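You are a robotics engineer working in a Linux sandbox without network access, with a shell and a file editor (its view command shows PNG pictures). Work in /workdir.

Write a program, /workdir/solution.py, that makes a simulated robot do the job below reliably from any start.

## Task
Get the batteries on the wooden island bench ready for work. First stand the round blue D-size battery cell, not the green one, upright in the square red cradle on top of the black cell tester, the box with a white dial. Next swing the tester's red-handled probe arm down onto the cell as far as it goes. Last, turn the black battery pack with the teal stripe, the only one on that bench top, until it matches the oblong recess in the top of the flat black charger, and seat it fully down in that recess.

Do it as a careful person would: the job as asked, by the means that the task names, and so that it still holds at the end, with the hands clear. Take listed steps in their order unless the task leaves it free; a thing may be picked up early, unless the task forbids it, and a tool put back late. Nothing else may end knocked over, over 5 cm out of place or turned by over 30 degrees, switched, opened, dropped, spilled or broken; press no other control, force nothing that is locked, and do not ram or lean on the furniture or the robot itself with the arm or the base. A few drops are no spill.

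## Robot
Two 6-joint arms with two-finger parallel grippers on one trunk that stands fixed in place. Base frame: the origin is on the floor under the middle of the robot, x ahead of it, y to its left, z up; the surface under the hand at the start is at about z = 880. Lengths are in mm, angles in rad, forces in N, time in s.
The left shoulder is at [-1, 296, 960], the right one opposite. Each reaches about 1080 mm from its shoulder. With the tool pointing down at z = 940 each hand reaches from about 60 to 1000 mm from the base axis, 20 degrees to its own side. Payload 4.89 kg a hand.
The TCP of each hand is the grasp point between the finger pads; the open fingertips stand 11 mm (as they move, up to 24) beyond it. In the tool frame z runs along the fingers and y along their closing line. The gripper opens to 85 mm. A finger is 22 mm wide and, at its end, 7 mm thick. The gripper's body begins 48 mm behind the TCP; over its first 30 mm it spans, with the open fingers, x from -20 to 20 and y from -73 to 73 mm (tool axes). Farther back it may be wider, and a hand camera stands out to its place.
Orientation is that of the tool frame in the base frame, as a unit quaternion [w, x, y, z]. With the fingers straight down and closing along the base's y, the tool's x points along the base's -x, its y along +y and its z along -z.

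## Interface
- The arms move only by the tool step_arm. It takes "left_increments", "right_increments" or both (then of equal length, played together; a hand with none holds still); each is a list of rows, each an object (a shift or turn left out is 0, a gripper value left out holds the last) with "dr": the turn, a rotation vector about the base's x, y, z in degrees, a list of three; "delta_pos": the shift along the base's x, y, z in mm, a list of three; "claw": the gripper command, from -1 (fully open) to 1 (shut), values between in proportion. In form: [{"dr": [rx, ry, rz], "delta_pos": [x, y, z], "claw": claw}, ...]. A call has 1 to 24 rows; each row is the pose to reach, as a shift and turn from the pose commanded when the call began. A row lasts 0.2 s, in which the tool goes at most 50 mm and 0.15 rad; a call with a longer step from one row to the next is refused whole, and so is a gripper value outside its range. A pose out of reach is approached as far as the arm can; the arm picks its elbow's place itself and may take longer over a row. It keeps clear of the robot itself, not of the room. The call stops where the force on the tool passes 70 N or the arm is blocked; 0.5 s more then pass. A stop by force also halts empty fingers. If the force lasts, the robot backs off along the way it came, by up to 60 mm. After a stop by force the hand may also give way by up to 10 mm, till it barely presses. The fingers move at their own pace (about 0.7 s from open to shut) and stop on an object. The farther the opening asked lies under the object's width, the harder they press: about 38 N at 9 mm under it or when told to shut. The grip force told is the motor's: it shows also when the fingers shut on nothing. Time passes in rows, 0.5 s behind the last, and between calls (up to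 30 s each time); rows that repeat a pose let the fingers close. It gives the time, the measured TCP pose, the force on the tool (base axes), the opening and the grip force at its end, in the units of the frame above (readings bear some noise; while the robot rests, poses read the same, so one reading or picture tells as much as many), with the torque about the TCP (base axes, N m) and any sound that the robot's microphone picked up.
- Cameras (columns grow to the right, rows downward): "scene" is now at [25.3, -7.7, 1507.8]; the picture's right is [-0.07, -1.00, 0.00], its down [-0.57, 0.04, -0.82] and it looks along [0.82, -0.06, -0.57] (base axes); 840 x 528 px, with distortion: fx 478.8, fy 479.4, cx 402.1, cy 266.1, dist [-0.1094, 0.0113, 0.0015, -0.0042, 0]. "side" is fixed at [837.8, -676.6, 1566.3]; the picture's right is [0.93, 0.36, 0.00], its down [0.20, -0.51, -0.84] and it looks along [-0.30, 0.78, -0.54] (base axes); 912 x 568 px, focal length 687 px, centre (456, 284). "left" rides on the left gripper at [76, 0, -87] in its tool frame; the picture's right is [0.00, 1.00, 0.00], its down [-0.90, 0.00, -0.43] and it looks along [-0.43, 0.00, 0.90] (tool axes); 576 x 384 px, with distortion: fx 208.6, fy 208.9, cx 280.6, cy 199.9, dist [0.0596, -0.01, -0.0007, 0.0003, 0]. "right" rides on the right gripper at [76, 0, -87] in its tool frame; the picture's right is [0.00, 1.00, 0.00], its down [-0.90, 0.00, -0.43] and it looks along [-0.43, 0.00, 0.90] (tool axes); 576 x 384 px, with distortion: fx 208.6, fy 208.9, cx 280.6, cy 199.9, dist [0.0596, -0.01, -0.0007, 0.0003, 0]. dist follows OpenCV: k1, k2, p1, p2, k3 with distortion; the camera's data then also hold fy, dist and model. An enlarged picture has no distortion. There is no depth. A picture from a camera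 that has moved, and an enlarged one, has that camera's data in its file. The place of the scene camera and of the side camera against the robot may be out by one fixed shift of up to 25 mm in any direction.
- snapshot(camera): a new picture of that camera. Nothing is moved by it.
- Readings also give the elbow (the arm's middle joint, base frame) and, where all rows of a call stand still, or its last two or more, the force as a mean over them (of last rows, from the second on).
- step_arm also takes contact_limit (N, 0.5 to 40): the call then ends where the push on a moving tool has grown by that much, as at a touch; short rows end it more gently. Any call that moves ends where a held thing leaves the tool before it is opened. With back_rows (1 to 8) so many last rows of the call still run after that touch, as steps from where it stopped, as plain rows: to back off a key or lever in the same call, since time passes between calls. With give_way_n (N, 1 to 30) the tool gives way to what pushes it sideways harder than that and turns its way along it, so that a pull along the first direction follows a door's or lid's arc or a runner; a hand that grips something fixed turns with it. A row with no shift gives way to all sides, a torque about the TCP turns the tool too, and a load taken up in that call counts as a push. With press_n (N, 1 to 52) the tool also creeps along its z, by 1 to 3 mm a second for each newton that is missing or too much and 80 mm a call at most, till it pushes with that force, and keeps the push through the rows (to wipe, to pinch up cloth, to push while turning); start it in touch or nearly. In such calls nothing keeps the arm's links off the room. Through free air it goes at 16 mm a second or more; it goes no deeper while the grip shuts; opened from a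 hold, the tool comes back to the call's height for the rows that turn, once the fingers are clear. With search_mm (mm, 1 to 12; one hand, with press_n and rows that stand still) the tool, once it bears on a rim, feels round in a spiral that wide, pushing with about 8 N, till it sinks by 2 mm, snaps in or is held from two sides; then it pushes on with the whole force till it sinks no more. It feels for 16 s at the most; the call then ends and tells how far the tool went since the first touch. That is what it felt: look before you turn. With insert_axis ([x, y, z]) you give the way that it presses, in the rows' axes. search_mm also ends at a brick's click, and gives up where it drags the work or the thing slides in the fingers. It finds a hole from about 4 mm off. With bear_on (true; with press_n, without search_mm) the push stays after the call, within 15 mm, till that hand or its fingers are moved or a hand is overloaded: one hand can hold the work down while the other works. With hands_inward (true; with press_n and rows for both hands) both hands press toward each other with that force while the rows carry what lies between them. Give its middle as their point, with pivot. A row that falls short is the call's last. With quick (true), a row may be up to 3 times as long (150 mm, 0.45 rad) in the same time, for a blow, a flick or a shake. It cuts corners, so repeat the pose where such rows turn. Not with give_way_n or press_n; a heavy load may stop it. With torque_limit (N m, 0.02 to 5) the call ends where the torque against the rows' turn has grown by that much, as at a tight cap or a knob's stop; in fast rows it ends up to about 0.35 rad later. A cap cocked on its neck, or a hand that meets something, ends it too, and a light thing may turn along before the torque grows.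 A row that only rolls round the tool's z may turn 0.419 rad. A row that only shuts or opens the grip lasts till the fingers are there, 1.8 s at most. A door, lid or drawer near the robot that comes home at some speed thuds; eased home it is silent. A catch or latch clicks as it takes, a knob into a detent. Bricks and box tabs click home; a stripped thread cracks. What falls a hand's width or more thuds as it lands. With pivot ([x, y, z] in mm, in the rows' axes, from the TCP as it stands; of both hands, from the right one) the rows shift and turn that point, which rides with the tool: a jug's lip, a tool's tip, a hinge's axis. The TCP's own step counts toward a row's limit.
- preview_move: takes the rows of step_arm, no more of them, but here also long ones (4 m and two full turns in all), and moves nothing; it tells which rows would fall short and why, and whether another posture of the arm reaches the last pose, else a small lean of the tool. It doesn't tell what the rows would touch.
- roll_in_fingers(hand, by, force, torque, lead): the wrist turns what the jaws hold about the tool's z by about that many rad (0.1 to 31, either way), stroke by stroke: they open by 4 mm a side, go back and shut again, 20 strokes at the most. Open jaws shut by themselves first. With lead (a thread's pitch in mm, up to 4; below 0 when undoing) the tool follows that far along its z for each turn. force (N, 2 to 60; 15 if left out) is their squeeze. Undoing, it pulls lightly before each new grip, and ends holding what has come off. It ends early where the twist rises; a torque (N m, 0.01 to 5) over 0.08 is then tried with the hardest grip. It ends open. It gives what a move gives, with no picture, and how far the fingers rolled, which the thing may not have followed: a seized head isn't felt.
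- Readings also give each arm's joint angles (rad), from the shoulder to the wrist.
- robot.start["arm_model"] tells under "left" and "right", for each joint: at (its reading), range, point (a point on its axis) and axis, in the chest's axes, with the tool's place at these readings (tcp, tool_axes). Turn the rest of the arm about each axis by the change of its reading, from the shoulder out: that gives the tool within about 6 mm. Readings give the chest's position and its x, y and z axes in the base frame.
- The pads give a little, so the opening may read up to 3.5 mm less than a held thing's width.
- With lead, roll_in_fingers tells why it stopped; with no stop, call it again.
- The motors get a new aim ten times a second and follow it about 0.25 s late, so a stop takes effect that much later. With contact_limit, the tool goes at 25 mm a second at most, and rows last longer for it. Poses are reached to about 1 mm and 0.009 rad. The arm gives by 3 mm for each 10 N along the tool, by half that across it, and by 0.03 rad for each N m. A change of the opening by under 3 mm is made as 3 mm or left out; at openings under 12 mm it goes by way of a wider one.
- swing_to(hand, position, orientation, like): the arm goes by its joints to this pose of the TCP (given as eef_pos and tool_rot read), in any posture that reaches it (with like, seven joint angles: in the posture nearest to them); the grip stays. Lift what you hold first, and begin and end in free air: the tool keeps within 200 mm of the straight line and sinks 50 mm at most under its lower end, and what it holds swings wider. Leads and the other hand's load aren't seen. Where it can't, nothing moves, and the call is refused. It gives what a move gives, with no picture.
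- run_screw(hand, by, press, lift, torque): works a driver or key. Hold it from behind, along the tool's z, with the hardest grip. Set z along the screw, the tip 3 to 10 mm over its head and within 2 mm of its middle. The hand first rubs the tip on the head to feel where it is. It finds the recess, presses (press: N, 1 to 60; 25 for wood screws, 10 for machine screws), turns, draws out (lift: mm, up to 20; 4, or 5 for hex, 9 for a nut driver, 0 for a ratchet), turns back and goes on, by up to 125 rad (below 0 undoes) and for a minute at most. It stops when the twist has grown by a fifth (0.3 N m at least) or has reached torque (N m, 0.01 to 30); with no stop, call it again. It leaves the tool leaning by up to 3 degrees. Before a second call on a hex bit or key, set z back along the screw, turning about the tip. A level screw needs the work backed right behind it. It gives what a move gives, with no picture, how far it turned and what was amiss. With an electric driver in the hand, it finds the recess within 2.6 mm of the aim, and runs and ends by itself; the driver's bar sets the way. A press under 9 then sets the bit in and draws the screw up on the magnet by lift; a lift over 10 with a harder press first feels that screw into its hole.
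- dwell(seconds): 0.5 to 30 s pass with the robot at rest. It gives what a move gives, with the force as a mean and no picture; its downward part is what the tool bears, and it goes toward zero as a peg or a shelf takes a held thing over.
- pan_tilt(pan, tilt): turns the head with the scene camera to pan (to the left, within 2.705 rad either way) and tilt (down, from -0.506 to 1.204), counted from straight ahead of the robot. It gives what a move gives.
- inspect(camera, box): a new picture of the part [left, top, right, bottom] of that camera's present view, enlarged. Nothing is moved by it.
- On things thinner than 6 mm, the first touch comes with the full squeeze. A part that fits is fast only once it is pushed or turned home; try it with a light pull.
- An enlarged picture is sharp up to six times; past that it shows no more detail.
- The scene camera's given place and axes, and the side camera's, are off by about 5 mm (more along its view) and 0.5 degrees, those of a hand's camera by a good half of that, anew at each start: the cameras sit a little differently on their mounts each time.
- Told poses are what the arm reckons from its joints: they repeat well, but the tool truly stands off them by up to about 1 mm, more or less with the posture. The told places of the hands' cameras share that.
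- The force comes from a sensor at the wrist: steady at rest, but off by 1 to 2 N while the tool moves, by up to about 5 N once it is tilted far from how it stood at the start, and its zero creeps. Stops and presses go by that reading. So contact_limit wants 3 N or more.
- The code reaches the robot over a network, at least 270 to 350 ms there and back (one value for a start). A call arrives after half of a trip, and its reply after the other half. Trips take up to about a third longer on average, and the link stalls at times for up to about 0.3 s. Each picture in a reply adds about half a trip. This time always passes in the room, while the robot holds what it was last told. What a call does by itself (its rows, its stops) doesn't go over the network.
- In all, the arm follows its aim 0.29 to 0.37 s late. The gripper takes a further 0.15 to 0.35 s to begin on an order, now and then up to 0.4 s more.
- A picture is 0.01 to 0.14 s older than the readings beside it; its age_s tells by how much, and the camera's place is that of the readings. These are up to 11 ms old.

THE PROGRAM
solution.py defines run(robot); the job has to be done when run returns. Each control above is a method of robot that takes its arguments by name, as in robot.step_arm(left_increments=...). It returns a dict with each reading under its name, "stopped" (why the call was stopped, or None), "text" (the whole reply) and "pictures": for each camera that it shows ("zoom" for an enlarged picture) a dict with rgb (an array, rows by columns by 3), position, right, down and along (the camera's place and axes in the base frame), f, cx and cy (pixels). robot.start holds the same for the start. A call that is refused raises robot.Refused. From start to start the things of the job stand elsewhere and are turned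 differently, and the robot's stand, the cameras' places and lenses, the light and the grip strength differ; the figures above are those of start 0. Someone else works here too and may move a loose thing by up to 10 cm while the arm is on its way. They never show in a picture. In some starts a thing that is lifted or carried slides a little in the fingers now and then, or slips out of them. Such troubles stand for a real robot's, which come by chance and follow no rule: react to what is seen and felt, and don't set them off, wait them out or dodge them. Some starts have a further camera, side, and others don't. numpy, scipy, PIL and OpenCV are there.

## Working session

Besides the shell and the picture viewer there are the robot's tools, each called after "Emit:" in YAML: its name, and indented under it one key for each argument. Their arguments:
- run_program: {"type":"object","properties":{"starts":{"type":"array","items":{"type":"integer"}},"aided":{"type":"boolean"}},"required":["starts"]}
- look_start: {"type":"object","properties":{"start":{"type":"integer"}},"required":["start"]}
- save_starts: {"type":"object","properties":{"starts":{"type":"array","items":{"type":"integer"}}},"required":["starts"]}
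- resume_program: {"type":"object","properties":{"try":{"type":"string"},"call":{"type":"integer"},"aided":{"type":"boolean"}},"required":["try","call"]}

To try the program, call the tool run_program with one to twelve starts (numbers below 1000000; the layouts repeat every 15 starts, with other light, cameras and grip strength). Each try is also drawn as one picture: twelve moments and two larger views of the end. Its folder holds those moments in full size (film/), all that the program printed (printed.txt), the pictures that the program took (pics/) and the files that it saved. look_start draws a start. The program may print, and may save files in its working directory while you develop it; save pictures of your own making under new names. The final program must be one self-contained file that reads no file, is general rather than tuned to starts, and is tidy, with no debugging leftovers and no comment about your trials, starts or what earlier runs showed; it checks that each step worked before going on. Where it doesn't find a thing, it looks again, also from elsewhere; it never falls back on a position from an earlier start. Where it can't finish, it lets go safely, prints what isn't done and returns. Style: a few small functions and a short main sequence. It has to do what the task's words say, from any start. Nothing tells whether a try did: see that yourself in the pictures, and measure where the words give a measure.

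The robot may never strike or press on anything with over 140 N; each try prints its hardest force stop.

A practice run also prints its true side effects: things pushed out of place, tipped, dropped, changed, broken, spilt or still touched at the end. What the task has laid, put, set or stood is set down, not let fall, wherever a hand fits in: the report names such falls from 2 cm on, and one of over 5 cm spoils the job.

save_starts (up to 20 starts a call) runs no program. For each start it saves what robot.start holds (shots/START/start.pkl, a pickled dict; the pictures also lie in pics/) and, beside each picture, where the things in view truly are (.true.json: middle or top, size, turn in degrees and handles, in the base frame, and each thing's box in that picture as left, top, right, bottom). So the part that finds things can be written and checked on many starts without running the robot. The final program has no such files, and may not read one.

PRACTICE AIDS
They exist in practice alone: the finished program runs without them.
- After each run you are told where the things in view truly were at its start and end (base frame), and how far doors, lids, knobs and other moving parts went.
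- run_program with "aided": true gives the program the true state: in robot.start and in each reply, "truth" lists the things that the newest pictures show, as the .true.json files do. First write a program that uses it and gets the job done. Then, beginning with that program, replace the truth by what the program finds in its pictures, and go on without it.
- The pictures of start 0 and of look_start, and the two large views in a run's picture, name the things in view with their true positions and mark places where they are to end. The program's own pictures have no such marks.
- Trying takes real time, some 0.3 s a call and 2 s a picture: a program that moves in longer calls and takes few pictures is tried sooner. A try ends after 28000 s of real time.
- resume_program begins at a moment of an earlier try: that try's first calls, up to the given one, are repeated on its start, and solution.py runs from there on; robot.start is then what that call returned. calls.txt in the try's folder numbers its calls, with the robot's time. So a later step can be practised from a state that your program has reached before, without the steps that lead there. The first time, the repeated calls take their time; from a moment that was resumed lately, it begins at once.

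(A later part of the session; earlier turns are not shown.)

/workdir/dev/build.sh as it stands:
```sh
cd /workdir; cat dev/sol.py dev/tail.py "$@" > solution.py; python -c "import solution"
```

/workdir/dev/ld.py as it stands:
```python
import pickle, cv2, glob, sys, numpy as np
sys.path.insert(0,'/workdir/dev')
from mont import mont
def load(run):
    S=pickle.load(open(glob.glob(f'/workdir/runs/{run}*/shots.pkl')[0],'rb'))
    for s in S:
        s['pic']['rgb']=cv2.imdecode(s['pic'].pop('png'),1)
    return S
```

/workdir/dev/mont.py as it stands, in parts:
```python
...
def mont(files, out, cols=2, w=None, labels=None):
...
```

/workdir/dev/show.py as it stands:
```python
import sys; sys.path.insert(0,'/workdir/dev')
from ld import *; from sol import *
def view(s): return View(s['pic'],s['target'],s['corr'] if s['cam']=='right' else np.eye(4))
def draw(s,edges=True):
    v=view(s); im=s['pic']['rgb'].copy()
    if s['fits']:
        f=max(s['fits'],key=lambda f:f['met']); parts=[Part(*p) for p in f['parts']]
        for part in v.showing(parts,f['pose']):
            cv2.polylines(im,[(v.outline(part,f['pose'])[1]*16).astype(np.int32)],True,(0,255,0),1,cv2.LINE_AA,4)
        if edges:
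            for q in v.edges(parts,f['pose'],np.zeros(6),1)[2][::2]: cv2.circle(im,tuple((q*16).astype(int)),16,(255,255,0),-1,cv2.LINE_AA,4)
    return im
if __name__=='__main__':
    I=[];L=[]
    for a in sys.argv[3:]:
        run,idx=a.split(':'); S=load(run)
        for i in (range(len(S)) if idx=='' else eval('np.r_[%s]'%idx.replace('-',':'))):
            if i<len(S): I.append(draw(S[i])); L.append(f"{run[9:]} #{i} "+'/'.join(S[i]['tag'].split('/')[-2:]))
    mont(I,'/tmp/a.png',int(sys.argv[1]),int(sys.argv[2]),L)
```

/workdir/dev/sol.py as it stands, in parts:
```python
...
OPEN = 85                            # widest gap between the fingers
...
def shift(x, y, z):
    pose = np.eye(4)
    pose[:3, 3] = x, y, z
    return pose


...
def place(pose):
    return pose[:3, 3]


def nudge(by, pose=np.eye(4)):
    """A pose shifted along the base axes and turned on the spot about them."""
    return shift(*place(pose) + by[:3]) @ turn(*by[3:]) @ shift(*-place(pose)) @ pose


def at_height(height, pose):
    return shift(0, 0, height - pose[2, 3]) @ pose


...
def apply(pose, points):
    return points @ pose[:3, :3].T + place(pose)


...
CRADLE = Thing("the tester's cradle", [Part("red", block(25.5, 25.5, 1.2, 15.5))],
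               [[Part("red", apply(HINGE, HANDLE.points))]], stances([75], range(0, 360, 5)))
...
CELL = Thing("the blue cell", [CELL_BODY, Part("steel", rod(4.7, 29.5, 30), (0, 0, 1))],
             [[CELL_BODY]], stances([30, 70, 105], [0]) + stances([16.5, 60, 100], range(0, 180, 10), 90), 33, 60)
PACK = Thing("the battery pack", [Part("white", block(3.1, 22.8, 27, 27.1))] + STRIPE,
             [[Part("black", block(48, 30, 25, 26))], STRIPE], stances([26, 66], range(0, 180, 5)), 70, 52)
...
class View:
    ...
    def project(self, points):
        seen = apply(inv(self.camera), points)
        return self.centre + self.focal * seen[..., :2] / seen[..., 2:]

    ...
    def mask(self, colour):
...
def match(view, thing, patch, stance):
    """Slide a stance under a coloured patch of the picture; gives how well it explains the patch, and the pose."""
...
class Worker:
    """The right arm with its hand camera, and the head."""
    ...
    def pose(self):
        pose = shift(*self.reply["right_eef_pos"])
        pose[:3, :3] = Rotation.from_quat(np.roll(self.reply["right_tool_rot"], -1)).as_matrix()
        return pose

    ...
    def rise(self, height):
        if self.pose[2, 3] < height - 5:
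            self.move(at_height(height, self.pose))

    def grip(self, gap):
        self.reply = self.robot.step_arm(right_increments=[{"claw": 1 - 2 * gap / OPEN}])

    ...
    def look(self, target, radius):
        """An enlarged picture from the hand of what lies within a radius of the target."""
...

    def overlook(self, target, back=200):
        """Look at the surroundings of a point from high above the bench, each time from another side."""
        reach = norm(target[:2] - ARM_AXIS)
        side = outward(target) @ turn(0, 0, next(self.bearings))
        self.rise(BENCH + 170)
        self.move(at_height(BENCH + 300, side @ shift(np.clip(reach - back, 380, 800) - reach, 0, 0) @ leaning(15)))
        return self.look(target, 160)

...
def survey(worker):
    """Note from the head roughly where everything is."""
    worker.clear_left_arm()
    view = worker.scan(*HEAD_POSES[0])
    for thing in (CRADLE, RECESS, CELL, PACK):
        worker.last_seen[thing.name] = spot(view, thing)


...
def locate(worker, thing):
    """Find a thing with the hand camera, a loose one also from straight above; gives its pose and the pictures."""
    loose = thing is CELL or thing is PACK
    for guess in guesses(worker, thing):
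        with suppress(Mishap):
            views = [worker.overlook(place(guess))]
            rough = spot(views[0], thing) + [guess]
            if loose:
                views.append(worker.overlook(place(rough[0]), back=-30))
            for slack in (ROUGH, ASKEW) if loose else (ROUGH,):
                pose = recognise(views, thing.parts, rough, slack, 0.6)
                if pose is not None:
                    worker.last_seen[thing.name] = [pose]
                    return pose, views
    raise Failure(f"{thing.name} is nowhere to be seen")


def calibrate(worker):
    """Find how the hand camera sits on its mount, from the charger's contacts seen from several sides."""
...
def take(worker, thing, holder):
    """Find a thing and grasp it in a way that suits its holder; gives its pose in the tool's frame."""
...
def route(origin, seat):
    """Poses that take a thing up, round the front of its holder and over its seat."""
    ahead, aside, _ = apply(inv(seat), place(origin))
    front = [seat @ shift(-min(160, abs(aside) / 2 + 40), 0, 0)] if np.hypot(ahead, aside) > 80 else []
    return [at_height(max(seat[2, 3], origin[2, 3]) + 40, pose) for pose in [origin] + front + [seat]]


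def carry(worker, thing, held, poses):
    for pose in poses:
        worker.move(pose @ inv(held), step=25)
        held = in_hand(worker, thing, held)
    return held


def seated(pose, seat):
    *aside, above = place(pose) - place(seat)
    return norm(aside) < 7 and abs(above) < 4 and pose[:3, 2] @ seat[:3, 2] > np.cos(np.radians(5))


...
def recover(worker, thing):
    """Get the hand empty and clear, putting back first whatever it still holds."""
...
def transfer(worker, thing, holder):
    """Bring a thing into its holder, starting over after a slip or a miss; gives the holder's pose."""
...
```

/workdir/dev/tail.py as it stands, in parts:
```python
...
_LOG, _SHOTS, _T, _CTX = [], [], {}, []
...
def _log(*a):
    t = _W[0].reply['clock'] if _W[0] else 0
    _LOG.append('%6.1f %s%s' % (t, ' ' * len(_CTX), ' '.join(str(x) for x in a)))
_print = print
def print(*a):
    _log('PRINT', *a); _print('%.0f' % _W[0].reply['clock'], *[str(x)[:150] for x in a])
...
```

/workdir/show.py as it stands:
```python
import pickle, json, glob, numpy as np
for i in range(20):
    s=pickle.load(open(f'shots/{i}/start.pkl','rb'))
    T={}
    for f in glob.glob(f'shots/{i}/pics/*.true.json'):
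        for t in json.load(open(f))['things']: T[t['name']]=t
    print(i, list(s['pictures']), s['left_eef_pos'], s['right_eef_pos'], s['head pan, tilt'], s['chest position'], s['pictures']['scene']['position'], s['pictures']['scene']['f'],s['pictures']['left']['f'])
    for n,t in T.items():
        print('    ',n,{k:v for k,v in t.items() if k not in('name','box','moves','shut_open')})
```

Emit:
run_program:
  starts: [70,61,73,74,83,84,85,86]
  aided: true

```text
start 70: the program ran to its end; ended at 137 s after 88 calls; force stops 0; side effects: none; picture: runs/013_start70/film.png
truly, at the start (base frame, mm): blue d cell middle [688.0, -257.0, 910.0], turned -46.0 degrees; cell tester cradle top [824.0, -25.0, 955.0], turned -45.0 degrees; cell tester probe middle [853.0, 4.0, 1100.0], turned to 0.0 degrees (shut 0.0, open 90.0); battery pack middle [600.0, -86.0, 906.0], turned -23.0 degrees; charger dock top [677.0, 111.0, 920.0], turned -45.0 degrees
truly, at the end (base frame, mm): blue d cell middle [825.0, -24.0, 985.0], turned -28.0 degrees; cell tester cradle top [824.0, -25.0, 955.0], turned -45.0 degrees; cell tester probe middle [795.0, -54.0, 1019.0], turned to 89.3 degrees (shut 0.0, open 90.0); battery pack middle [676.0, 110.0, 946.0], turned -45.0 degrees; charger dock top [677.0, 111.0, 920.0], turned -45.0 degrees; pack charger middle [682.0, 117.0, 906.0], turned -45.0 degrees; cell test button middle [764.0, -35.0, 962.0], slid to -0.0 (shut 0.0, open 5.0); pack charger cord middle [835.0, 180.0, 919.0]; cell tester middle [812.0, -37.0, 952.0], turned -45.0 degrees; pack charger plug middle [902.0, 209.0, 1010.0], turned -45.0 degrees; green d cell middle [711.0, -208.0, 910.0], turned -45.0 degrees
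truly, parts that move: cell tester probe turns from 0 (shut) to 90 (open) degrees: 0 at the start, 0 to 89.4 on the way, 89.3 at the end; cell test button slides from 0 (shut) to 5 (open) mm: -0 at the start, -0 to -0 on the way, -0 at the end; batteries drawer slides from 0 (shut) to 336 (open) mm: 0 at the start, 0 to 0 on the way, 0 at the end; soldering station switch turns from 0 (shut) to 50 (open) degrees: -0 at the start, -0 to -0 on the way, -0 at the end

start 61: the program ran to its end; ended at 79 s after 49 calls; force stops 0; side effects: cell tester probe was not taken as far as it goes; picture: runs/013_start61/film.png
truly, at the start (base frame, mm): blue d cell middle [637.0, -228.0, 910.0], turned 40.0 degrees; cell tester cradle top [824.0, -25.0, 955.0], turned -45.0 degrees; cell tester probe middle [853.0, 4.0, 1100.0], turned to 0.0 degrees (shut 0.0, open 90.0); battery pack middle [554.0, 2.0, 906.0], turned 131.0 degrees; charger dock top [677.0, 111.0, 920.0], turned -45.0 degrees
truly, at the end (base frame, mm): blue d cell middle [637.0, -228.0, 910.0], turned 40.0 degrees; cell tester cradle top [824.0, -25.0, 955.0], turned -45.0 degrees; cell tester probe middle [853.0, 4.0, 1100.0], turned to 0.0 degrees (shut 0.0, open 90.0); battery pack middle [554.0, 2.0, 906.0], turned 131.0 degrees; charger dock top [677.0, 111.0, 920.0], turned -45.0 degrees; green d cell middle [711.0, -208.0, 910.0], turned -45.0 degrees; trailer lamp board middle [810.0, -307.0, 889.0], turned -45.0 degrees; reel of solder wire middle [857.0, -379.0, 894.0], turned -140.0 degrees; cell test button middle [764.0, -35.0, 962.0], slid to -0.0 (shut 0.0, open 5.0)
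truly, parts that move: cell tester probe turns from 0 (shut) to 90 (open) degrees: 0 at the start, 0 to 0 on the way, 0 at the end; cell test button slides from 0 (shut) to 5 (open) mm: -0 at the start, -0 to -0 on the way, -0 at the end; batteries drawer slides from 0 (shut) to 336 (open) mm: 0 at the start, 0 to 0 on the way, 0 at the end; soldering station switch turns from 0 (shut) to 50 (open) degrees: -0 at the start, -0 to -0 on the way, -0 at the end
79 Stopped, as the tester's cradle is nowhere to be seen. Not done: standing the blue cell in the cradle; lowering the probe onto it; seating the pack in

start 73: the program ran to its end; ended at 143 s after 88 calls; force stops 0; side effects: none; picture: runs/013_start73/film.png
truly, at the start (base frame, mm): blue d cell middle [783.0, -216.0, 910.0], turned -57.0 degrees; cell tester cradle top [824.0, -25.0, 955.0], turned -45.0 degrees; cell tester probe middle [853.0, 4.0, 1100.0], turned to 0.0 degrees (shut 0.0, open 90.0); battery pack middle [513.0, -120.0, 906.0], turned 98.0 degrees; charger dock top [677.0, 111.0, 920.0], turned -45.0 degrees
truly, at the end (base frame, mm): blue d cell middle [826.0, -23.0, 985.0], turned -47.0 degrees; cell tester cradle top [824.0, -25.0, 955.0], turned -45.0 degrees; cell tester probe middle [795.0, -54.0, 1019.0], turned to 89.2 degrees (shut 0.0, open 90.0); battery pack middle [677.0, 112.0, 946.0], turned 135.0 degrees; charger dock top [677.0, 111.0, 920.0], turned -45.0 degrees; pack charger middle [682.0, 117.0, 906.0], turned -45.0 degrees; cell test button middle [764.0, -35.0, 962.0], slid to -0.0 (shut 0.0, open 5.0); pack charger cord middle [835.0, 180.0, 919.0]; cell tester middle [812.0, -37.0, 952.0], turned -45.0 degrees; pack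 charger plug middle [902.0, 209.0, 1010.0], turned -45.0 degrees; green d cell middle [711.0, -209.0, 910.0], turned -45.0 degrees
truly, parts that move: cell tester probe turns from 0 (shut) to 90 (open) degrees: 0 at the start, 0 to 89.4 on the way, 89.2 at the end; cell test button slides from 0 (shut) to 5 (open) mm: -0 at the start, -0 to -0 on the way, -0 at the end; batteries drawer slides from 0 (shut) to 336 (open) mm: 0 at the start, 0 to 0 on the way, 0 at the end; soldering station switch turns from 0 (shut) to 50 (open) degrees: -0 at the start, -0 to -0 on the way, -0 at the end

start 74: the program ran to its end; ended at 134 s after 88 calls; force stops 0; side effects: none; picture: runs/013_start74/film.png
truly, at the start (base frame, mm): blue d cell middle [798.0, -186.0, 910.0], turned 9.0 degrees; cell tester cradle top [824.0, -25.0, 955.0], turned -45.0 degrees; cell tester probe middle [853.0, 4.0, 1100.0], turned to 0.0 degrees (shut 0.0, open 90.0); battery pack middle [603.0, -70.0, 906.0], turned 101.0 degrees; charger dock top [677.0, 111.0, 920.0], turned -45.0 degrees
truly, at the end (base frame, mm): blue d cell middle [823.0, -26.0, 985.0], turned 22.0 degrees; cell tester cradle top [824.0, -25.0, 955.0], turned -45.0 degrees; cell tester probe middle [795.0, -54.0, 1019.0], turned to 89.3 degrees (shut 0.0, open 90.0); battery pack middle [676.0, 110.0, 946.0], turned 135.0 degrees; charger dock top [677.0, 111.0, 920.0], turned -45.0 degrees; pack charger middle [682.0, 117.0, 906.0], turned -45.0 degrees; cell test button middle [764.0, -35.0, 962.0], slid to -0.0 (shut 0.0, open 5.0); pack charger cord middle [835.0, 180.0, 919.0]; cell tester middle [812.0, -37.0, 952.0], turned -45.0 degrees; pack charger plug middle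 [902.0, 209.0, 1010.0], turned -45.0 degrees; green d cell middle [711.0, -209.0, 910.0], turned -45.0 degrees
truly, parts that move: cell tester probe turns from 0 (shut) to 90 (open) degrees: 0 at the start, 0 to 89.4 on the way, 89.3 at the end; cell test button slides from 0 (shut) to 5 (open) mm: -0 at the start, -0 to -0 on the way, -0 at the end; batteries drawer slides from 0 (shut) to 336 (open) mm: 0 at the start, 0 to 0 on the way, 0 at the end; soldering station switch turns from 0 (shut) to 50 (open) degrees: -0 at the start, -0 to -0 on the way, -0 at the end

start 83: the program ran to its end; ended at 137 s after 88 calls; force stops 0; side effects: none; picture: runs/013_start83/film.png
truly, at the start (base frame, mm): blue d cell middle [827.0, -285.0, 910.0], turned -172.0 degrees; cell tester cradle top [788.0, -60.0, 955.0], turned -45.0 degrees; cell tester probe middle [817.0, -31.0, 1100.0], turned to 0.0 degrees (shut 0.0, open 90.0); battery pack middle [633.0, -156.0, 906.0], turned 95.0 degrees; charger dock top [641.0, 76.0, 920.0], turned -45.0 degrees; green d cell middle [675.0, -244.0, 910.0], turned -45.0 degrees
truly, at the end (base frame, mm): blue d cell middle [790.0, -59.0, 985.0], turned -179.0 degrees; cell tester cradle top [788.0, -60.0, 955.0], turned -45.0 degrees; cell tester probe middle [759.0, -89.0, 1019.0], turned to 89.2 degrees (shut 0.0, open 90.0); battery pack middle [643.0, 76.0, 946.0], turned 135.0 degrees; charger dock top [641.0, 76.0, 920.0], turned -45.0 degrees; pack charger middle [647.0, 81.0, 906.0], turned -45.0 degrees; cell test button middle [728.0, -71.0, 962.0], slid to -0.0 (shut 0.0, open 5.0); pack charger cord middle [799.0, 145.0, 919.0]; cell tester middle [776.0, -72.0, 952.0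], turned -45.0 degrees; pack charger plug middle [867.0, 174.0, 1010.0], turned -45.0 degrees; green d cell middle [675.0, -244.0, 910.0], turned -45.0 degrees
truly, parts that move: cell tester probe turns from 0 (shut) to 90 (open) degrees: 0 at the start, 0 to 89.4 on the way, 89.2 at the end; cell test button slides from 0 (shut) to 5 (open) mm: -0 at the start, -0 to -0 on the way, -0 at the end; soldering station switch turns from 0 (shut) to 50 (open) degrees: -0 at the start, -0 to -0 on the way, -0 at the end

start 84: the program ran to its end; ended at 191 s after 120 calls; force stops 0; side effects: none; picture: runs/013_start84/film.png
truly, at the start (base frame, mm): blue d cell middle [629.0, 5.0, 910.0], turned 91.0 degrees; cell tester cradle top [859.0, 11.0, 955.0], turned -45.0 degrees; cell tester probe middle [888.0, 40.0, 1100.0], turned to 0.0 degrees (shut 0.0, open 90.0); battery pack middle [576.0, -88.0, 906.0], turned 119.0 degrees; charger dock top [712.0, 146.0, 920.0], turned -45.0 degrees
truly, at the end (base frame, mm): blue d cell middle [858.0, 11.0, 985.0], turned 119.0 degrees; cell tester cradle top [859.0, 11.0, 955.0], turned -45.0 degrees; cell tester probe middle [830.0, -19.0, 1019.0], turned to 89.3 degrees (shut 0.0, open 90.0); battery pack middle [710.0, 146.0, 946.0], turned 135.0 degrees; charger dock top [712.0, 146.0, 920.0], turned -45.0 degrees; pack charger middle [718.0, 152.0, 906.0], turned -45.0 degrees; cell test button middle [799.0, 0.0, 962.0], slid to -0.0 (shut 0.0, open 5.0); pack charger cord middle [870.0, 215.0, 919.0]; cell tester middle [847.0, -1.0, 952.0], turned -45.0 degrees; pack charger plug middle [937.0, 244.0, 1010.0], turned -45.0 degrees; green d cell middle [746.0, -173.0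, 910.0], turned -45.0 degrees
truly, parts that move: cell tester probe turns from 0 (shut) to 90 (open) degrees: 0 at the start, 0 to 89.4 on the way, 89.3 at the end; cell test button slides from 0 (shut) to 5 (open) mm: -0 at the start, -0 to -0 on the way, -0 at the end; batteries drawer slides from 0 (shut) to 336 (open) mm: 0 at the start, 0 to 0 on the way, 0 at the end; soldering station switch turns from 0 (shut) to 50 (open) degrees: -0 at the start, -0 to -0 on the way, -0 at the end
54 Starting over: stopped in row 5 (right hand): the held thing left the tool; the commanded pose is now the measured one
80 Starting over: stopped in row 5 (right hand): the held thing left the tool; the commanded pose is now the measured one

start 85: the program ran to its end; ended at 169 s after 107 calls; force stops 0; side effects: none; picture: runs/013_start85/film.png
truly, at the start (base frame, mm): blue d cell middle [688.0, -257.0, 910.0], turned -46.0 degrees; cell tester cradle top [824.0, -25.0, 955.0], turned -45.0 degrees; cell tester probe middle [853.0, 4.0, 1100.0], turned to 0.0 degrees (shut 0.0, open 90.0); battery pack middle [600.0, -86.0, 906.0], turned -23.0 degrees; charger dock top [677.0, 111.0, 920.0], turned -45.0 degrees
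truly, at the end (base frame, mm): blue d cell middle [824.0, -25.0, 985.0], turned -57.0 degrees; cell tester cradle top [824.0, -25.0, 955.0], turned -45.0 degrees; cell tester probe middle [795.0, -54.0, 1019.0], turned to 89.3 degrees (shut 0.0, open 90.0); battery pack middle [676.0, 111.0, 946.0], turned -45.0 degrees; charger dock top [677.0, 111.0, 920.0], turned -45.0 degrees; pack charger middle [682.0, 117.0, 906.0], turned -45.0 degrees; cell test button middle [764.0, -35.0, 962.0], slid to -0.0 (shut 0.0, open 5.0); pack charger cord middle [835.0, 180.0, 919.0]; cell tester middle [812.0, -37.0, 952.0], turned -45.0 degrees; pack charger plug middle [902.0, 209.0, 1010.0], turned -45.0 degrees; green d cell middle [711.0, -208.0, 910.0], turned -45.0 degrees
truly, parts that move: cell tester probe turns from 0 (shut) to 90 (open) degrees: 0 at the start, 0 to 89.4 on the way, 89.3 at the end; cell test button slides from 0 (shut) to 5 (open) mm: -0 at the start, -0 to -0 on the way, -0 at the end; batteries drawer slides from 0 (shut) to 336 (open) mm: 0 at the start, 0 to 0 on the way, 0 at the end; soldering station switch turns from 0 (shut) to 50 (open) degrees: -0 at the start, -0 to -0 on the way, -0 at the end
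56 Starting over: the blue cell is not where it should be

start 86: the program ran to its end; ended at 188 s after 116 calls; force stops 0; side effects: none; picture: runs/013_start86/film.png
truly, at the start (base frame, mm): blue d cell middle [690.0, -283.0, 910.0], turned -36.0 degrees; cell tester cradle top [824.0, -25.0, 955.0], turned -45.0 degrees; cell tester probe middle [853.0, 4.0, 1100.0], turned to 0.0 degrees (shut 0.0, open 90.0); battery pack middle [566.0, -2.0, 906.0], turned 90.0 degrees; charger dock top [677.0, 111.0, 920.0], turned -45.0 degrees
truly, at the end (base frame, mm): blue d cell middle [826.0, -24.0, 985.0], turned -27.0 degrees; cell tester cradle top [824.0, -25.0, 955.0], turned -45.0 degrees; cell tester probe middle [795.0, -54.0, 1019.0], turned to 89.2 degrees (shut 0.0, open 90.0); battery pack middle [677.0, 112.0, 946.0], turned 135.0 degrees; charger dock top [677.0, 111.0, 920.0], turned -45.0 degrees; pack charger middle [682.0, 117.0, 906.0], turned -45.0 degrees; cell test button middle [764.0, -35.0, 962.0], slid to -0.0 (shut 0.0, open 5.0); pack charger cord middle [835.0, 180.0, 919.0]; cell tester middle [812.0, -37.0, 952.0], turned -45.0 degrees; pack charger plug middle [902.0, 209.0, 1010.0], turned -45.0 degrees; green d cell middle [711.0, -208.0, 910.0], turned -45.0 degrees
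truly, parts that move: cell tester probe turns from 0 (shut) to 90 (open) degrees: 0 at the start, 0 to 89.4 on the way, 89.2 at the end; cell test button slides from 0 (shut) to 5 (open) mm: -0 at the start, -0 to -0 on the way, -0 at the end; batteries drawer slides from 0 (shut) to 336 (open) mm: 0 at the start, 0 to 0 on the way, 0 at the end; soldering station switch turns from 0 (shut) to 50 (open) degrees: -0 at the start, -0 to -0 on the way, -0 at the end
130 Starting over: stopped in row 4 (right hand): the held thing left the tool; the commanded pose is now the measured one
145 Starting over: the battery pack is not where it should be
```

```bash
cd /workdir && cut -c1-170 runs/013_start61/log.txt | head -40; python - <<'EOF'
import sys; sys.path.insert(0,'/workdir/dev')
from show import *
S=load('013_start61'); I=[]
for i in (0,6,8):
    v=view(S[i]); I+= [draw(S[i]), np.dstack([v.mask('red')*255]*3)]
    c=v.project(np.array([824-16,-25-16,970.])).astype(int); print(i, v.rgb[c[1],c[0]], cv2.cvtColor(v.rgb,cv2.COLOR_RGB2HSV)[c[1],c[0]])
mont(I,'/tmp/a.png',2,800,['']*6)
EOF
```

```text
   9.1   #1 calibrate/locate:recess gold met 1.00 cov 0.93 (676.5 113.3 920.0 yaw 43.7 tilt 0.0) moved 0.3 err [-0.5  2.3  0. ] tilt None
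   9.1   #1 calibrate/locate:recess gold met 0.09 cov 0.85 (545.1 404.0 920.0 yaw 151.1 tilt 0.0) moved 12.2 err [-131.9  293.     0. ] tilt None
   9.1   #1 calibrate/locate:recess gold met 0.34 cov 0.63 (770.7 -2.8 920.0 yaw 138.0 tilt 0.0) moved 14.2 err [  93.7 -113.8    0. ] tilt None
   9.1   #1 calibrate/locate:recess gold met 0.07 cov 0.35 (944.0 106.0 920.0 yaw 80.3 tilt 0.0) moved 4.9 err [267.  -5.   0.] tilt None
   9.1   #1 calibrate/locate:recess gold met 0.32 cov 0.00 (635.5 95.6 920.0 yaw 46.5 tilt 0.0) moved 0.1 err [-41.5 -15.4   0. ] tilt None
  25.4  #5 calibrate gold met 0.95 cov 0.94 (676.0 112.0 919.8 yaw 45.0 tilt 0.0) moved 1.3 err [-1.   1.  -0.2] tilt None
  25.4  mount [-0.4 -0.1 -0.6] [ 0.13 -0.05 -0.12]
  31.3    #6 measure:cradle/locate:cradle red met 0.00 cov 0.19 (776.7 -31.4 955.0 yaw 40.0 tilt 0.0) moved 0.0 err [-47.3  -6.4   0. ] tilt None
  39.2    #8 measure:cradle/locate:cradle red met 0.01 cov 0.21 (777.9 -29.9 955.0 yaw 35.0 tilt 0.0) moved 0.2 err [-46.1  -4.9   0. ] tilt None
  51.6    #11 measure:cradle/locate:cradle red met 0.11 cov 0.18 (773.4 -37.2 955.0 yaw 42.1 tilt 0.0) moved 10.3 err [-50.6 -12.2   0. ] tilt None
  66.6    #15 measure:cradle/locate:cradle red met 0.00 cov 0.00 (550.0 -300.0 955.0 yaw 0.0 tilt 0.0) moved 0.0 err [-274. -275.    0.] tilt None
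  69.7    #16 measure:cradle/locate:cradle red met 0.06 cov 0.00 (543.2 -1.5 955.0 yaw 0.5 tilt 0.0) moved 6.9 err [-280.8   23.5    0. ] tilt None
  72.6    #17 measure:cradle/locate:cradle red met 0.04 cov 0.00 (747.3 149.5 955.0 yaw 0.1 tilt 0.0) moved 2.7 err [-76.7 174.5   0. ] tilt None
  75.4    #18 measure:cradle/locate:cradle red met 0.00 cov 0.00 (800.0 -100.0 955.0 yaw 0.0 tilt 0.0) moved 0.0 err [-24. -75.   0.] tilt None
  78.6    #19 measure:cradle/locate:cradle red met 0.00 cov 0.00 (800.0 -400.0 955.0 yaw 0.0 tilt 0.0) moved 0.0 err [ -24. -375.    0.] tilt None
  78.6    RAISE locate:cradle the tester's cradle is nowhere to be seen
  78.6 PRINT Stopped, as the tester's cradle is nowhere to be seen. Not done: standing the blue cell in the cradle; lowering the probe onto it; seating the pack in the ch
  78.6 end
0 [155.3004   127.073555  99.31057 ] [ 29.75146    0.360526 155.3004  ]
6 [217.91772   76.590096  61.234627] [  5.880201    0.7190012 217.91772  ]
8 [203.80719   67.80147   54.754494] [  5.2519574   0.7313417 203.80719  ]
```

View /tmp/a.png

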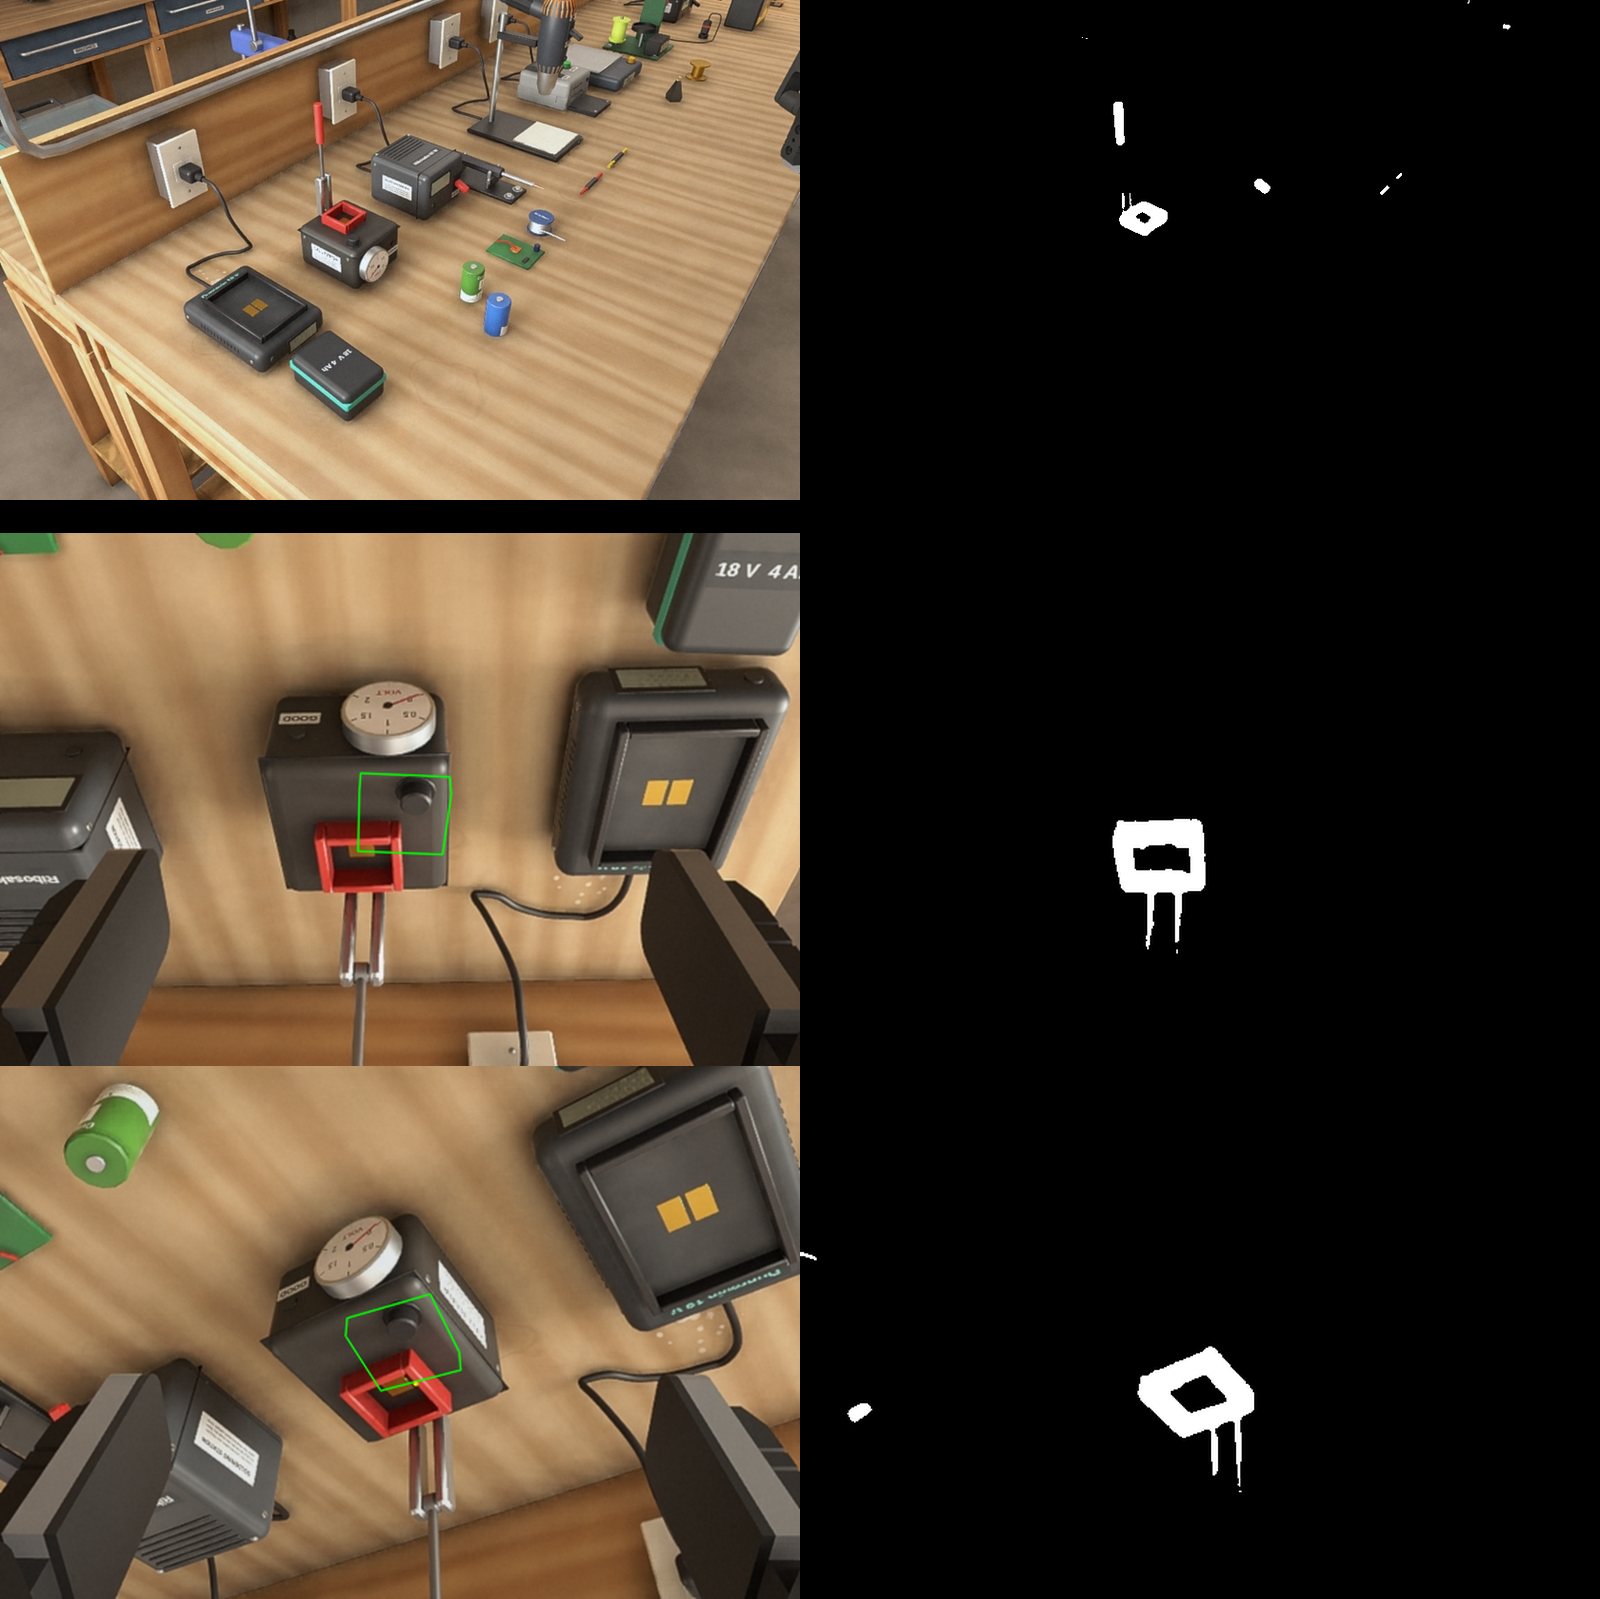

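```bash
cd /workdir && python - <<'EOF'
s=open('dev/sol.py').read()
def rep(a,b,n=1):
    global s
    assert s.count(a)==n,(a,s.count(a))
    s=s.replace(a,b)
rep('''    def overlook(self, target, back=200):''','''    def overlook(self, target, radius=170, back=200):''')
rep('''self.look(target, 160)''','''self.look(target, radius)''')
rep('''views = [worker.overlook(place(guess))]''','''views = [worker.overlook(place(guess), 170 if loose else 280)]''')
open('dev/sol.py','w').write(s)
EOF
sh dev/build.sh
cat > dev/stat.py <<'EOF'
import sys, glob, re, collections, numpy as np
D=collections.defaultdict(list); F=collections.defaultdict(list)
for d in sorted(sum([glob.glob(f'/workdir/runs/{a}*') for a in sys.argv[1:]],[])):
    G=collections.defaultdict(list)
    for l in open(d+'/log.txt'):
        m=re.match(r'\s*([\d.]+)\s+#(\d+) (\S+) (\w+) met ([\d.]+) cov ([\d.]+) \((\S+) (\S+) (\S+) yaw (\S+) tilt (\S+)\) moved (\S+) (?:err \[(.*)\])?',l)
        if m: G[int(m[2]),m[3].split('/')[-1]].append((float(m[5]),np.linalg.norm([float(x) for x in m[13].split()]) if m[13] else np.nan,np.array([float(m[k]) for k in (7,8,9)]),float(m[11])))
    for (i,k),v in G.items():
        v.sort(key=lambda a:-a[0]); D[k].append((v[0][0],v[0][1],d.split('/')[-1]+f':{i}'))
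        o=[a[0] for a in v[1:] if np.linalg.norm(a[2]-v[0][2])>7 or abs(a[3]-v[0][3])>20]
        if o: F[k].append((o[0],v[0][0],d.split('/')[-1]+f':{i}'))
for k,v in D.items():
    v.sort(); print(k,len(v),'low met',[(a,n) for a,_,n in v[:3]],'| err',[(round(float(e),1),n) for _,e,n in sorted([x for x in v if x[0]>.2],key=lambda a:-a[1])[:2]],'| false',sorted(F[k])[::-1][:2])
EOF
python dev/stat.py 013; python dev/show.py 4 480 013_start70:9,10 013_start73:9,22 013_start83:9,22 013_start86:9,22
```

```text
locate:recess 15 low met [(1.0, '013_start70:20'), (1.0, '013_start86:20'), (1.0, '013_start84:30')] | err [(6.8, '013_start85:1'), (5.2, '013_start86:1')] | false [(0.63, 1.0, '013_start84:30'), (0.5, 1.0, '013_start83:1')]
calibrate 8 low met [(0.94, '013_start85:5'), (0.95, '013_start70:5'), (0.95, '013_start74:5')] | err [(2.8, '013_start73:5'), (2.4, '013_start85:5')] | false []
locate:cradle 16 low met [(0.0, '013_start85:6'), (0.0, '013_start61:6'), (0.0, '013_start61:18')] | err [(3.7, '013_start73:6'), (3.4, '013_start85:8')] | false [(0.62, 0.98, '013_start70:6'), (0.56, 1.0, '013_start83:6')]
measure:cradle 7 low met [(0.95, '013_start85:9'), (0.96, '013_start84:7'), (0.97, '013_start70:7')] | err [(3.1, '013_start73:7'), (2.1, '013_start85:9')] | false []
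locate:cell 10 low met [(0.68, '013_start70:9'), (0.79, '013_start85:14'), (0.8, '013_start73:9')] | err [(2.5, '013_start83:9'), (2.2, '013_start73:9')] | false [(0.5, 0.9, '013_start84:19'), (0.44, 0.87, '013_start84:14')]
pick:cell 28 low met [(0.0, '013_start85:12'), (0.43, '013_start73:12'), (0.44, '013_start86:12')] | err [(2.8, '013_start73:11'), (2.7, '013_start73:10')] | false []
carry:cell 21 low met [(0.46, '013_start73:14'), (0.48, '013_start70:14'), (0.51, '013_start86:14')] | err [(3.2, '013_start73:14'), (2.8, '013_start73:15')] | false []
set_down:cell 14 low met [(0.46, '013_start86:16'), (0.47, '013_start84:26'), (0.48, '013_start70:16')] | err [(2.9, '013_start73:17'), (2.7, '013_start84:26')] | false []
probe_angle 14 low met [(0.76, '013_start73:19'), (0.79, '013_start83:19'), (0.88, '013_start70:19')] | err [(nan, '013_start73:19'), (nan, '013_start83:19')] | false [(0.26, 1.0, '013_start74:18'), (0.25, 0.96, '013_start74:19')]
measure:recess 7 low met [(0.95, '013_start85:26'), (0.95, '013_start83:21'), (0.95, '013_start73:21')] | err [(2.8, '013_start73:21'), (2.2, '013_start83:21')] | false []
locate:pack 9 low met [(0.87, '013_start70:23'), (0.9, '013_start74:23'), (0.91, '013_start86:28')] | err [(2.9, '013_start85:28'), (2.8, '013_start83:23')] | false [(0.37, 0.91, '013_start86:28'), (0.0, 0.93, '013_start86:31')]
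pick:pack 26 low met [(0.0, '013_start86:29'), (0.89, '013_start86:34'), (0.89, '013_start73:24')] | err [(3.7, '013_start85:29'), (3.5, '013_start85:30')] | false []
carry:pack 21 low met [(0.89, '013_start83:29'), (0.89, '013_start83:28'), (0.89, '013_start86:37')] | err [(3.8, '013_start85:33'), (3.6, '013_start85:35')] | false []
set_down:pack 14 low met [(0.89, '013_start86:38'), (0.89, '013_start70:30'), (0.89, '013_start84:40')] | err [(3.8, '013_start85:36'), (3.1, '013_start85:37')] | false []
```

View /tmp/a.png

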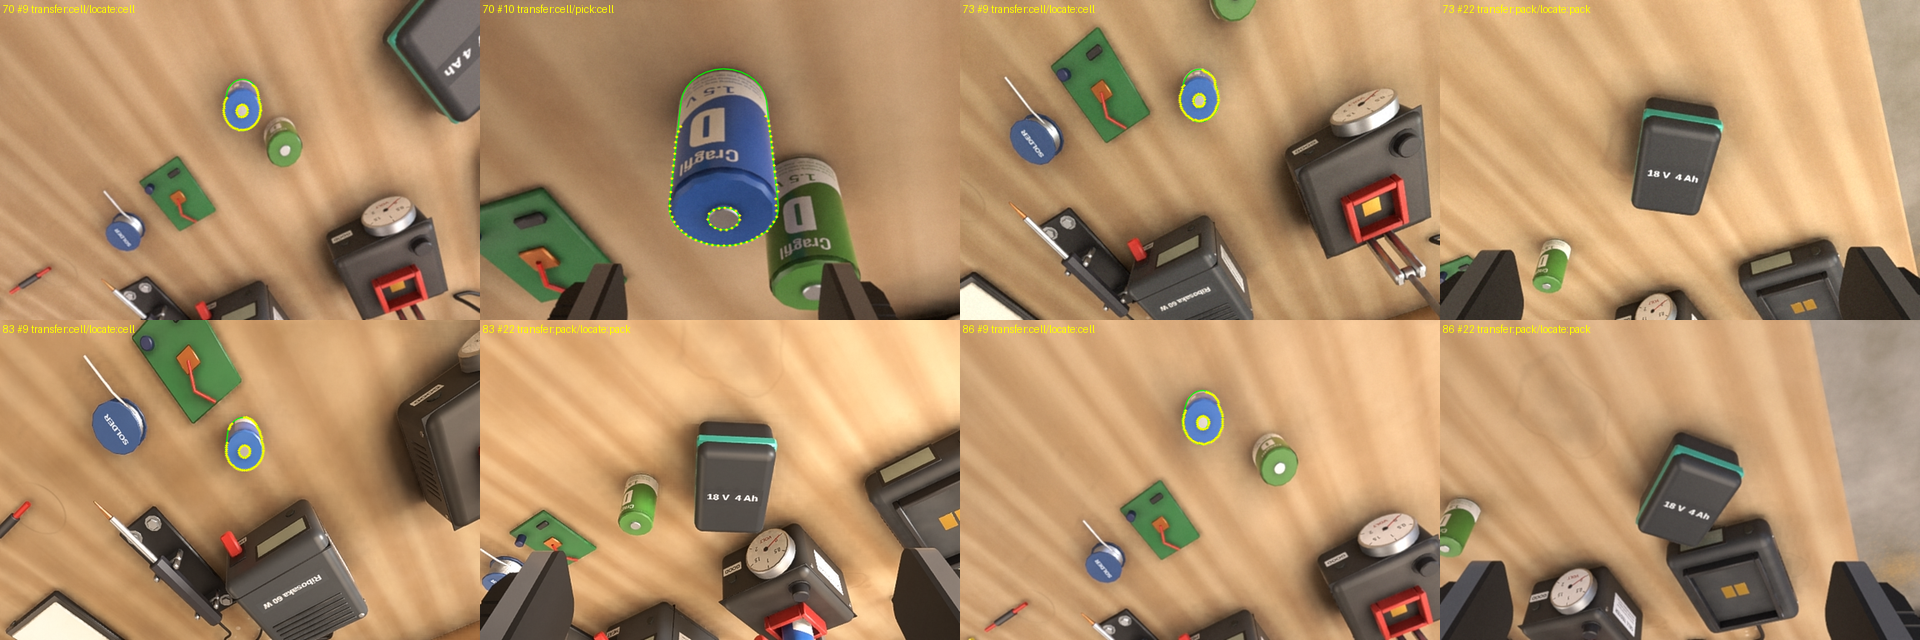

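```bash
cd /workdir && cat > /tmp/z.py <<'EOF'
import sys, glob, re, numpy as np
for d in sorted(sum([glob.glob(f'/workdir/runs/{a}*') for a in sys.argv[1:]],[])):
    o=[]
    for l in open(d+'/log.txt'):
        if 'mount' in l: o.append(l.split('mount')[1].strip())
        m=re.match(r'\s*([\d.]+)\s+#(\d+) (\S+) (\w+) met ([\d.]+) cov ([\d.]+) \((\S+) (\S+) (\S+) yaw (\S+) tilt (\S+)\) moved (\S+) (?:err \[(.*)\])?',l)
        if m and m[3].split('/')[-1] in ('set_down:pack','set_down:cell','measure:recess','measure:cradle'):
            e=[float(x) for x in m[13].split()]
            o.append('%s %.1f/%.1f/%s'%(m[3].split(':')[-1][:2],np.hypot(*e[:2]),e[2],m[11]))
    print(d[-2:],' | '.join(o))
EOF
python /tmp/z.py 006 012 013
```

```text
45 [ 0.  -2.1  1.3] [ 0.05 -0.09 -0.09] | cr 3.5/0.0/0.0 | re 3.0/0.0/0.0
46 [-0.9  0.7  2.6] [-0.14 -0.06  0.04] | cr 1.5/0.0/0.0
47 [-2.3 -1.8 -0.3] [-0.11 -0.11  0.1 ] | cr 2.0/0.0/0.0 | re 1.4/0.0/0.0
48 [-2.   0.4 -0.2] [-0.1   0.06 -0.03] | cr 1.4/0.0/0.0 | re 0.6/0.0/0.0
47 [-1.7 -1.5 -0.3] [ 0.04 -0.26  0.1 ] | cr 1.5/0.0/0.0 | ce 1.2/0.5/0.3 | ce 1.7/-0.1/0.8 | re 1.1/0.0/0.0 | pa 1.7/-0.8/0.3 | pa 0.9/-1.2/0.7
60 [1.9 3.7 0.1] [-0.14 -0.03  0.1 ] | cr 1.7/0.0/0.0 | ce 2.0/-0.2/0.4 | ce 2.4/-0.2/0.4 | re 1.8/0.0/0.0 | pa 0.9/-2.0/0.1 | pa 1.4/-2.2/0.4
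63 [-6.7 -0.3  3.2] [-0.19 -0.06  0.09] | cr 2.9/0.0/0.0 | ce 2.3/0.5/0.4 | ce 2.5/0.1/0.7 | re 2.3/0.0/0.0 | pa 1.9/-0.1/0.5 | pa 2.4/-0.5/0.5
64 [ 2.8 -1.   3.5] [-0.07 -0.15  0.24] | cr 1.2/0.0/0.0 | ce 0.9/1.5/0.2 | ce 1.4/1.3/0.7 | re 1.4/0.0/0.0 | pa 1.4/0.4/0.4 | pa 1.5/0.1/0.4
65 [1.3 2.6 1.8] [-0.24  0.   -0.22] | cr 1.0/0.0/0.0 | ce 1.3/-0.5/0.8 | ce 1.4/-0.2/0.7 | re 1.1/0.0/0.0 | pa 1.1/-1.3/0.4 | pa 1.6/-1.4/0.9
66 [-0.1  0.3 -0.5] [-0.05  0.25  0.02] | cr 0.7/0.0/0.0 | ce 0.4/0.5/0.5 | ce 0.3/-0.3/1.0 | re 0.7/0.0/0.0 | pa 0.4/-0.7/0.2 | pa 0.9/-1.3/0.3
67 [ 1.9 -0.1  7.4] [0.14 0.21 0.19] | cr 2.9/0.0/0.0 | ce 1.6/2.8/0.7 | ce 1.9/2.8/0.6 | re 2.1/2.1/0.0 | pa 2.4/1.3/0.3 | pa 1.9/0.6/0.4
68 [-1.4 -0.5 -0.3] [-0.3  -0.06 -0.02] | cr 0.9/0.0/0.0 | ce 0.8/0.1/0.8 | ce 0.4/-0.5/0.7 | re 1.0/0.0/0.0 | pa 0.5/-1.3/0.3 | pa 1.0/-1.7/0.6
69 [-0.9 -1.8 -3.1] [ 0.09  0.1  -0.14] | cr 1.5/0.0/0.0 | ce 0.4/-1.0/0.4 | ce 0.4/-0.8/0.8 | re 1.1/0.0/0.0 | pa 0.7/-1.7/0.5 | pa 0.6/-2.5/0.2
70 [ 0.4  1.8 -0.3] [ 0.01 -0.19  0.16] | cr 0.5/0.0/0.0 | ce 1.3/-0.2/0.4 | ce 1.1/0.3/0.4 | re 0.4/0.0/0.0 | pa 1.8/-1.6/0.1 | pa 1.3/-2.0/1.0
71 [ 0.3 -0.2  1.5] [-0.24  0.32 -0.04] | cr 1.4/0.0/0.0 | ce 1.9/1.0/0.7 | ce 2.3/1.2/0.5 | re 1.5/0.9/0.0 | pa 1.6/-0.4/0.3 | pa 1.6/-1.1/0.4
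72 [ 2.5 -0.6  1.4] [-0.24  0.17  0.2 ] | cr 1.8/0.0/0.0 | ce 0.9/0.0/0.7 | ce 2.9/0.7/0.9 | re 1.7/0.0/0.0 | pa 1.4/-0.7/0.5 | pa 2.2/-0.9/0.5
61 [-0.4 -0.1 -0.6] [ 0.13 -0.05 -0.12]
70 [ 0.6  1.7 -0.3] [-0.03 -0.24  0.19] | cr 0.3/0.0/0.0 | ce 0.8/-0.2/0.5 | ce 1.1/0.3/0.4 | re 0.6/0.0/0.0 | pa 2.1/-1.9/0.1 | pa 1.1/-2.1/0.9
73 [-0.2  2.8  6. ] [-0.2   0.14  0.31] | cr 3.1/0.0/0.0 | ce 1.8/1.9/0.6 | ce 1.8/2.3/0.8 | re 2.8/0.0/0.0 | pa 1.8/0.4/0.4 | pa 1.7/0.4/0.6
74 [ 1.6 -1.1 -2.9] [-0.09 -0.32 -0.05] | cr 1.0/0.0/0.0 | ce 2.0/-0.9/0.4 | ce 1.7/-1.3/0.4 | re 1.2/0.0/0.0 | pa 2.0/-1.8/0.4 | pa 0.9/-2.1/0.3
83 [-3.1  1.   2.6] [0.25 0.22 0.19] | cr 2.0/0.0/0.0 | ce 1.1/1.0/0.7 | ce 1.9/0.7/0.9 | re 2.2/0.0/0.0 | pa 1.4/-0.1/0.5 | pa 1.7/-0.2/0.4
84 [-0.1 -0.2 -2. ] [-0.02 -0.21 -0.02] | cr 1.2/0.0/0.0 | ce 2.4/-1.2/0.5 | ce 0.8/-0.5/0.7 | re 0.7/0.0/0.0 | pa 1.9/-2.3/0.1 | pa 1.7/-2.5/0.5
85 [-3.4  0.4 -1.8] [ 0.17 -0.15 -0.02] | cr 2.1/0.0/0.0 | ce 1.1/-0.3/0.2 | ce 1.5/0.2/0.4 | re 1.7/0.0/0.0 | pa 3.0/-2.2/0.2 | pa 1.6/-2.7/0.6
86 [ 3.7 -3.2  1.4] [ 0.05 -0.1  -0.  ] | cr 1.4/0.0/0.0 | ce 1.3/1.0/0.3 | ce 2.0/1.6/0.5 | re 1.5/0.0/0.0 | pa 0.6/-0.4/0.1 | pa 0.8/-0.8/0.7
```

```bash
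cd /workdir && python - <<'EOF'
s=open('dev/sol.py').read()
def rep(a,b,n=1):
    global s
    assert s.count(a)==n,(a,s.count(a))
    s=s.replace(a,b)
rep('''abs(above) < 4 and pose[:3, 2] @ seat[:3, 2] > np.cos(np.radians(5))''','''above < 6 and pose[:3, 2] @ seat[:3, 2] > np.cos(np.radians(4))''')
rep('''rough, slack, 0.6)''','''rough, slack, 0.58)''')
open('dev/sol.py','w').write(s)
EOF
cat > dev/drop.py <<'EOF'

def _drops(robot, thing, holder, scen):
    global measure
    w = Worker(robot)
    survey(w); calibrate(w)
    floor = measure(w, holder)
    _m = measure
    measure = lambda *a: floor
    seat = floor @ shift(0, 0, thing.height / 2)
    key = 'blue d cell' if thing is CELL else 'battery pack'
    for by in scen:
        _log('SCENARIO', by)
        try:
            for k in range(5):
                try:
                    held = take(w, thing, floor)
                    carry(w, thing, held, route(w.pose @ held, seat) + [at_height(seat[2, 3] + 45, seat @ nudge(by)), seat @ nudge(by)])
                    break
                except Mishap as m: recover(w, thing)
            w.grip(OPEN if thing is PACK else 60)
            recover(w, thing); w.look(place(w.pose) - (0, 0, 100), 170)
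            t = _T[key]; n = len(_SHOTS); c = w.reply['clock']
            _print(by, 'fell to', np.round(apply(inv(floor), np.array(t['centre']))), t['tilt'], 'shot', n)
            transfer(w, thing, holder)
            t = _T[key]; _print('   ok', np.round(apply(inv(floor), np.array(t['centre']))), t['tilt'], round(w.reply['clock'] - c))
        except (Failure, Mishap) as f:
            _print('   FAIL', f); break
    w.rise(1100)
EOF
cat > /tmp/x1.py <<'EOF'
def _run(robot):
    _drops(robot, CELL, CRADLE, [(0,0,25,0,0,0), (-8,6,35,0,0,0), (-130,0,30,0,-25,0), (-130,-20,30,20,15,0), (-60,-10,40,0,0,0)])
EOF
sh dev/build.sh dev/drop.py /tmp/x1.py
```

```text
(no output)
```

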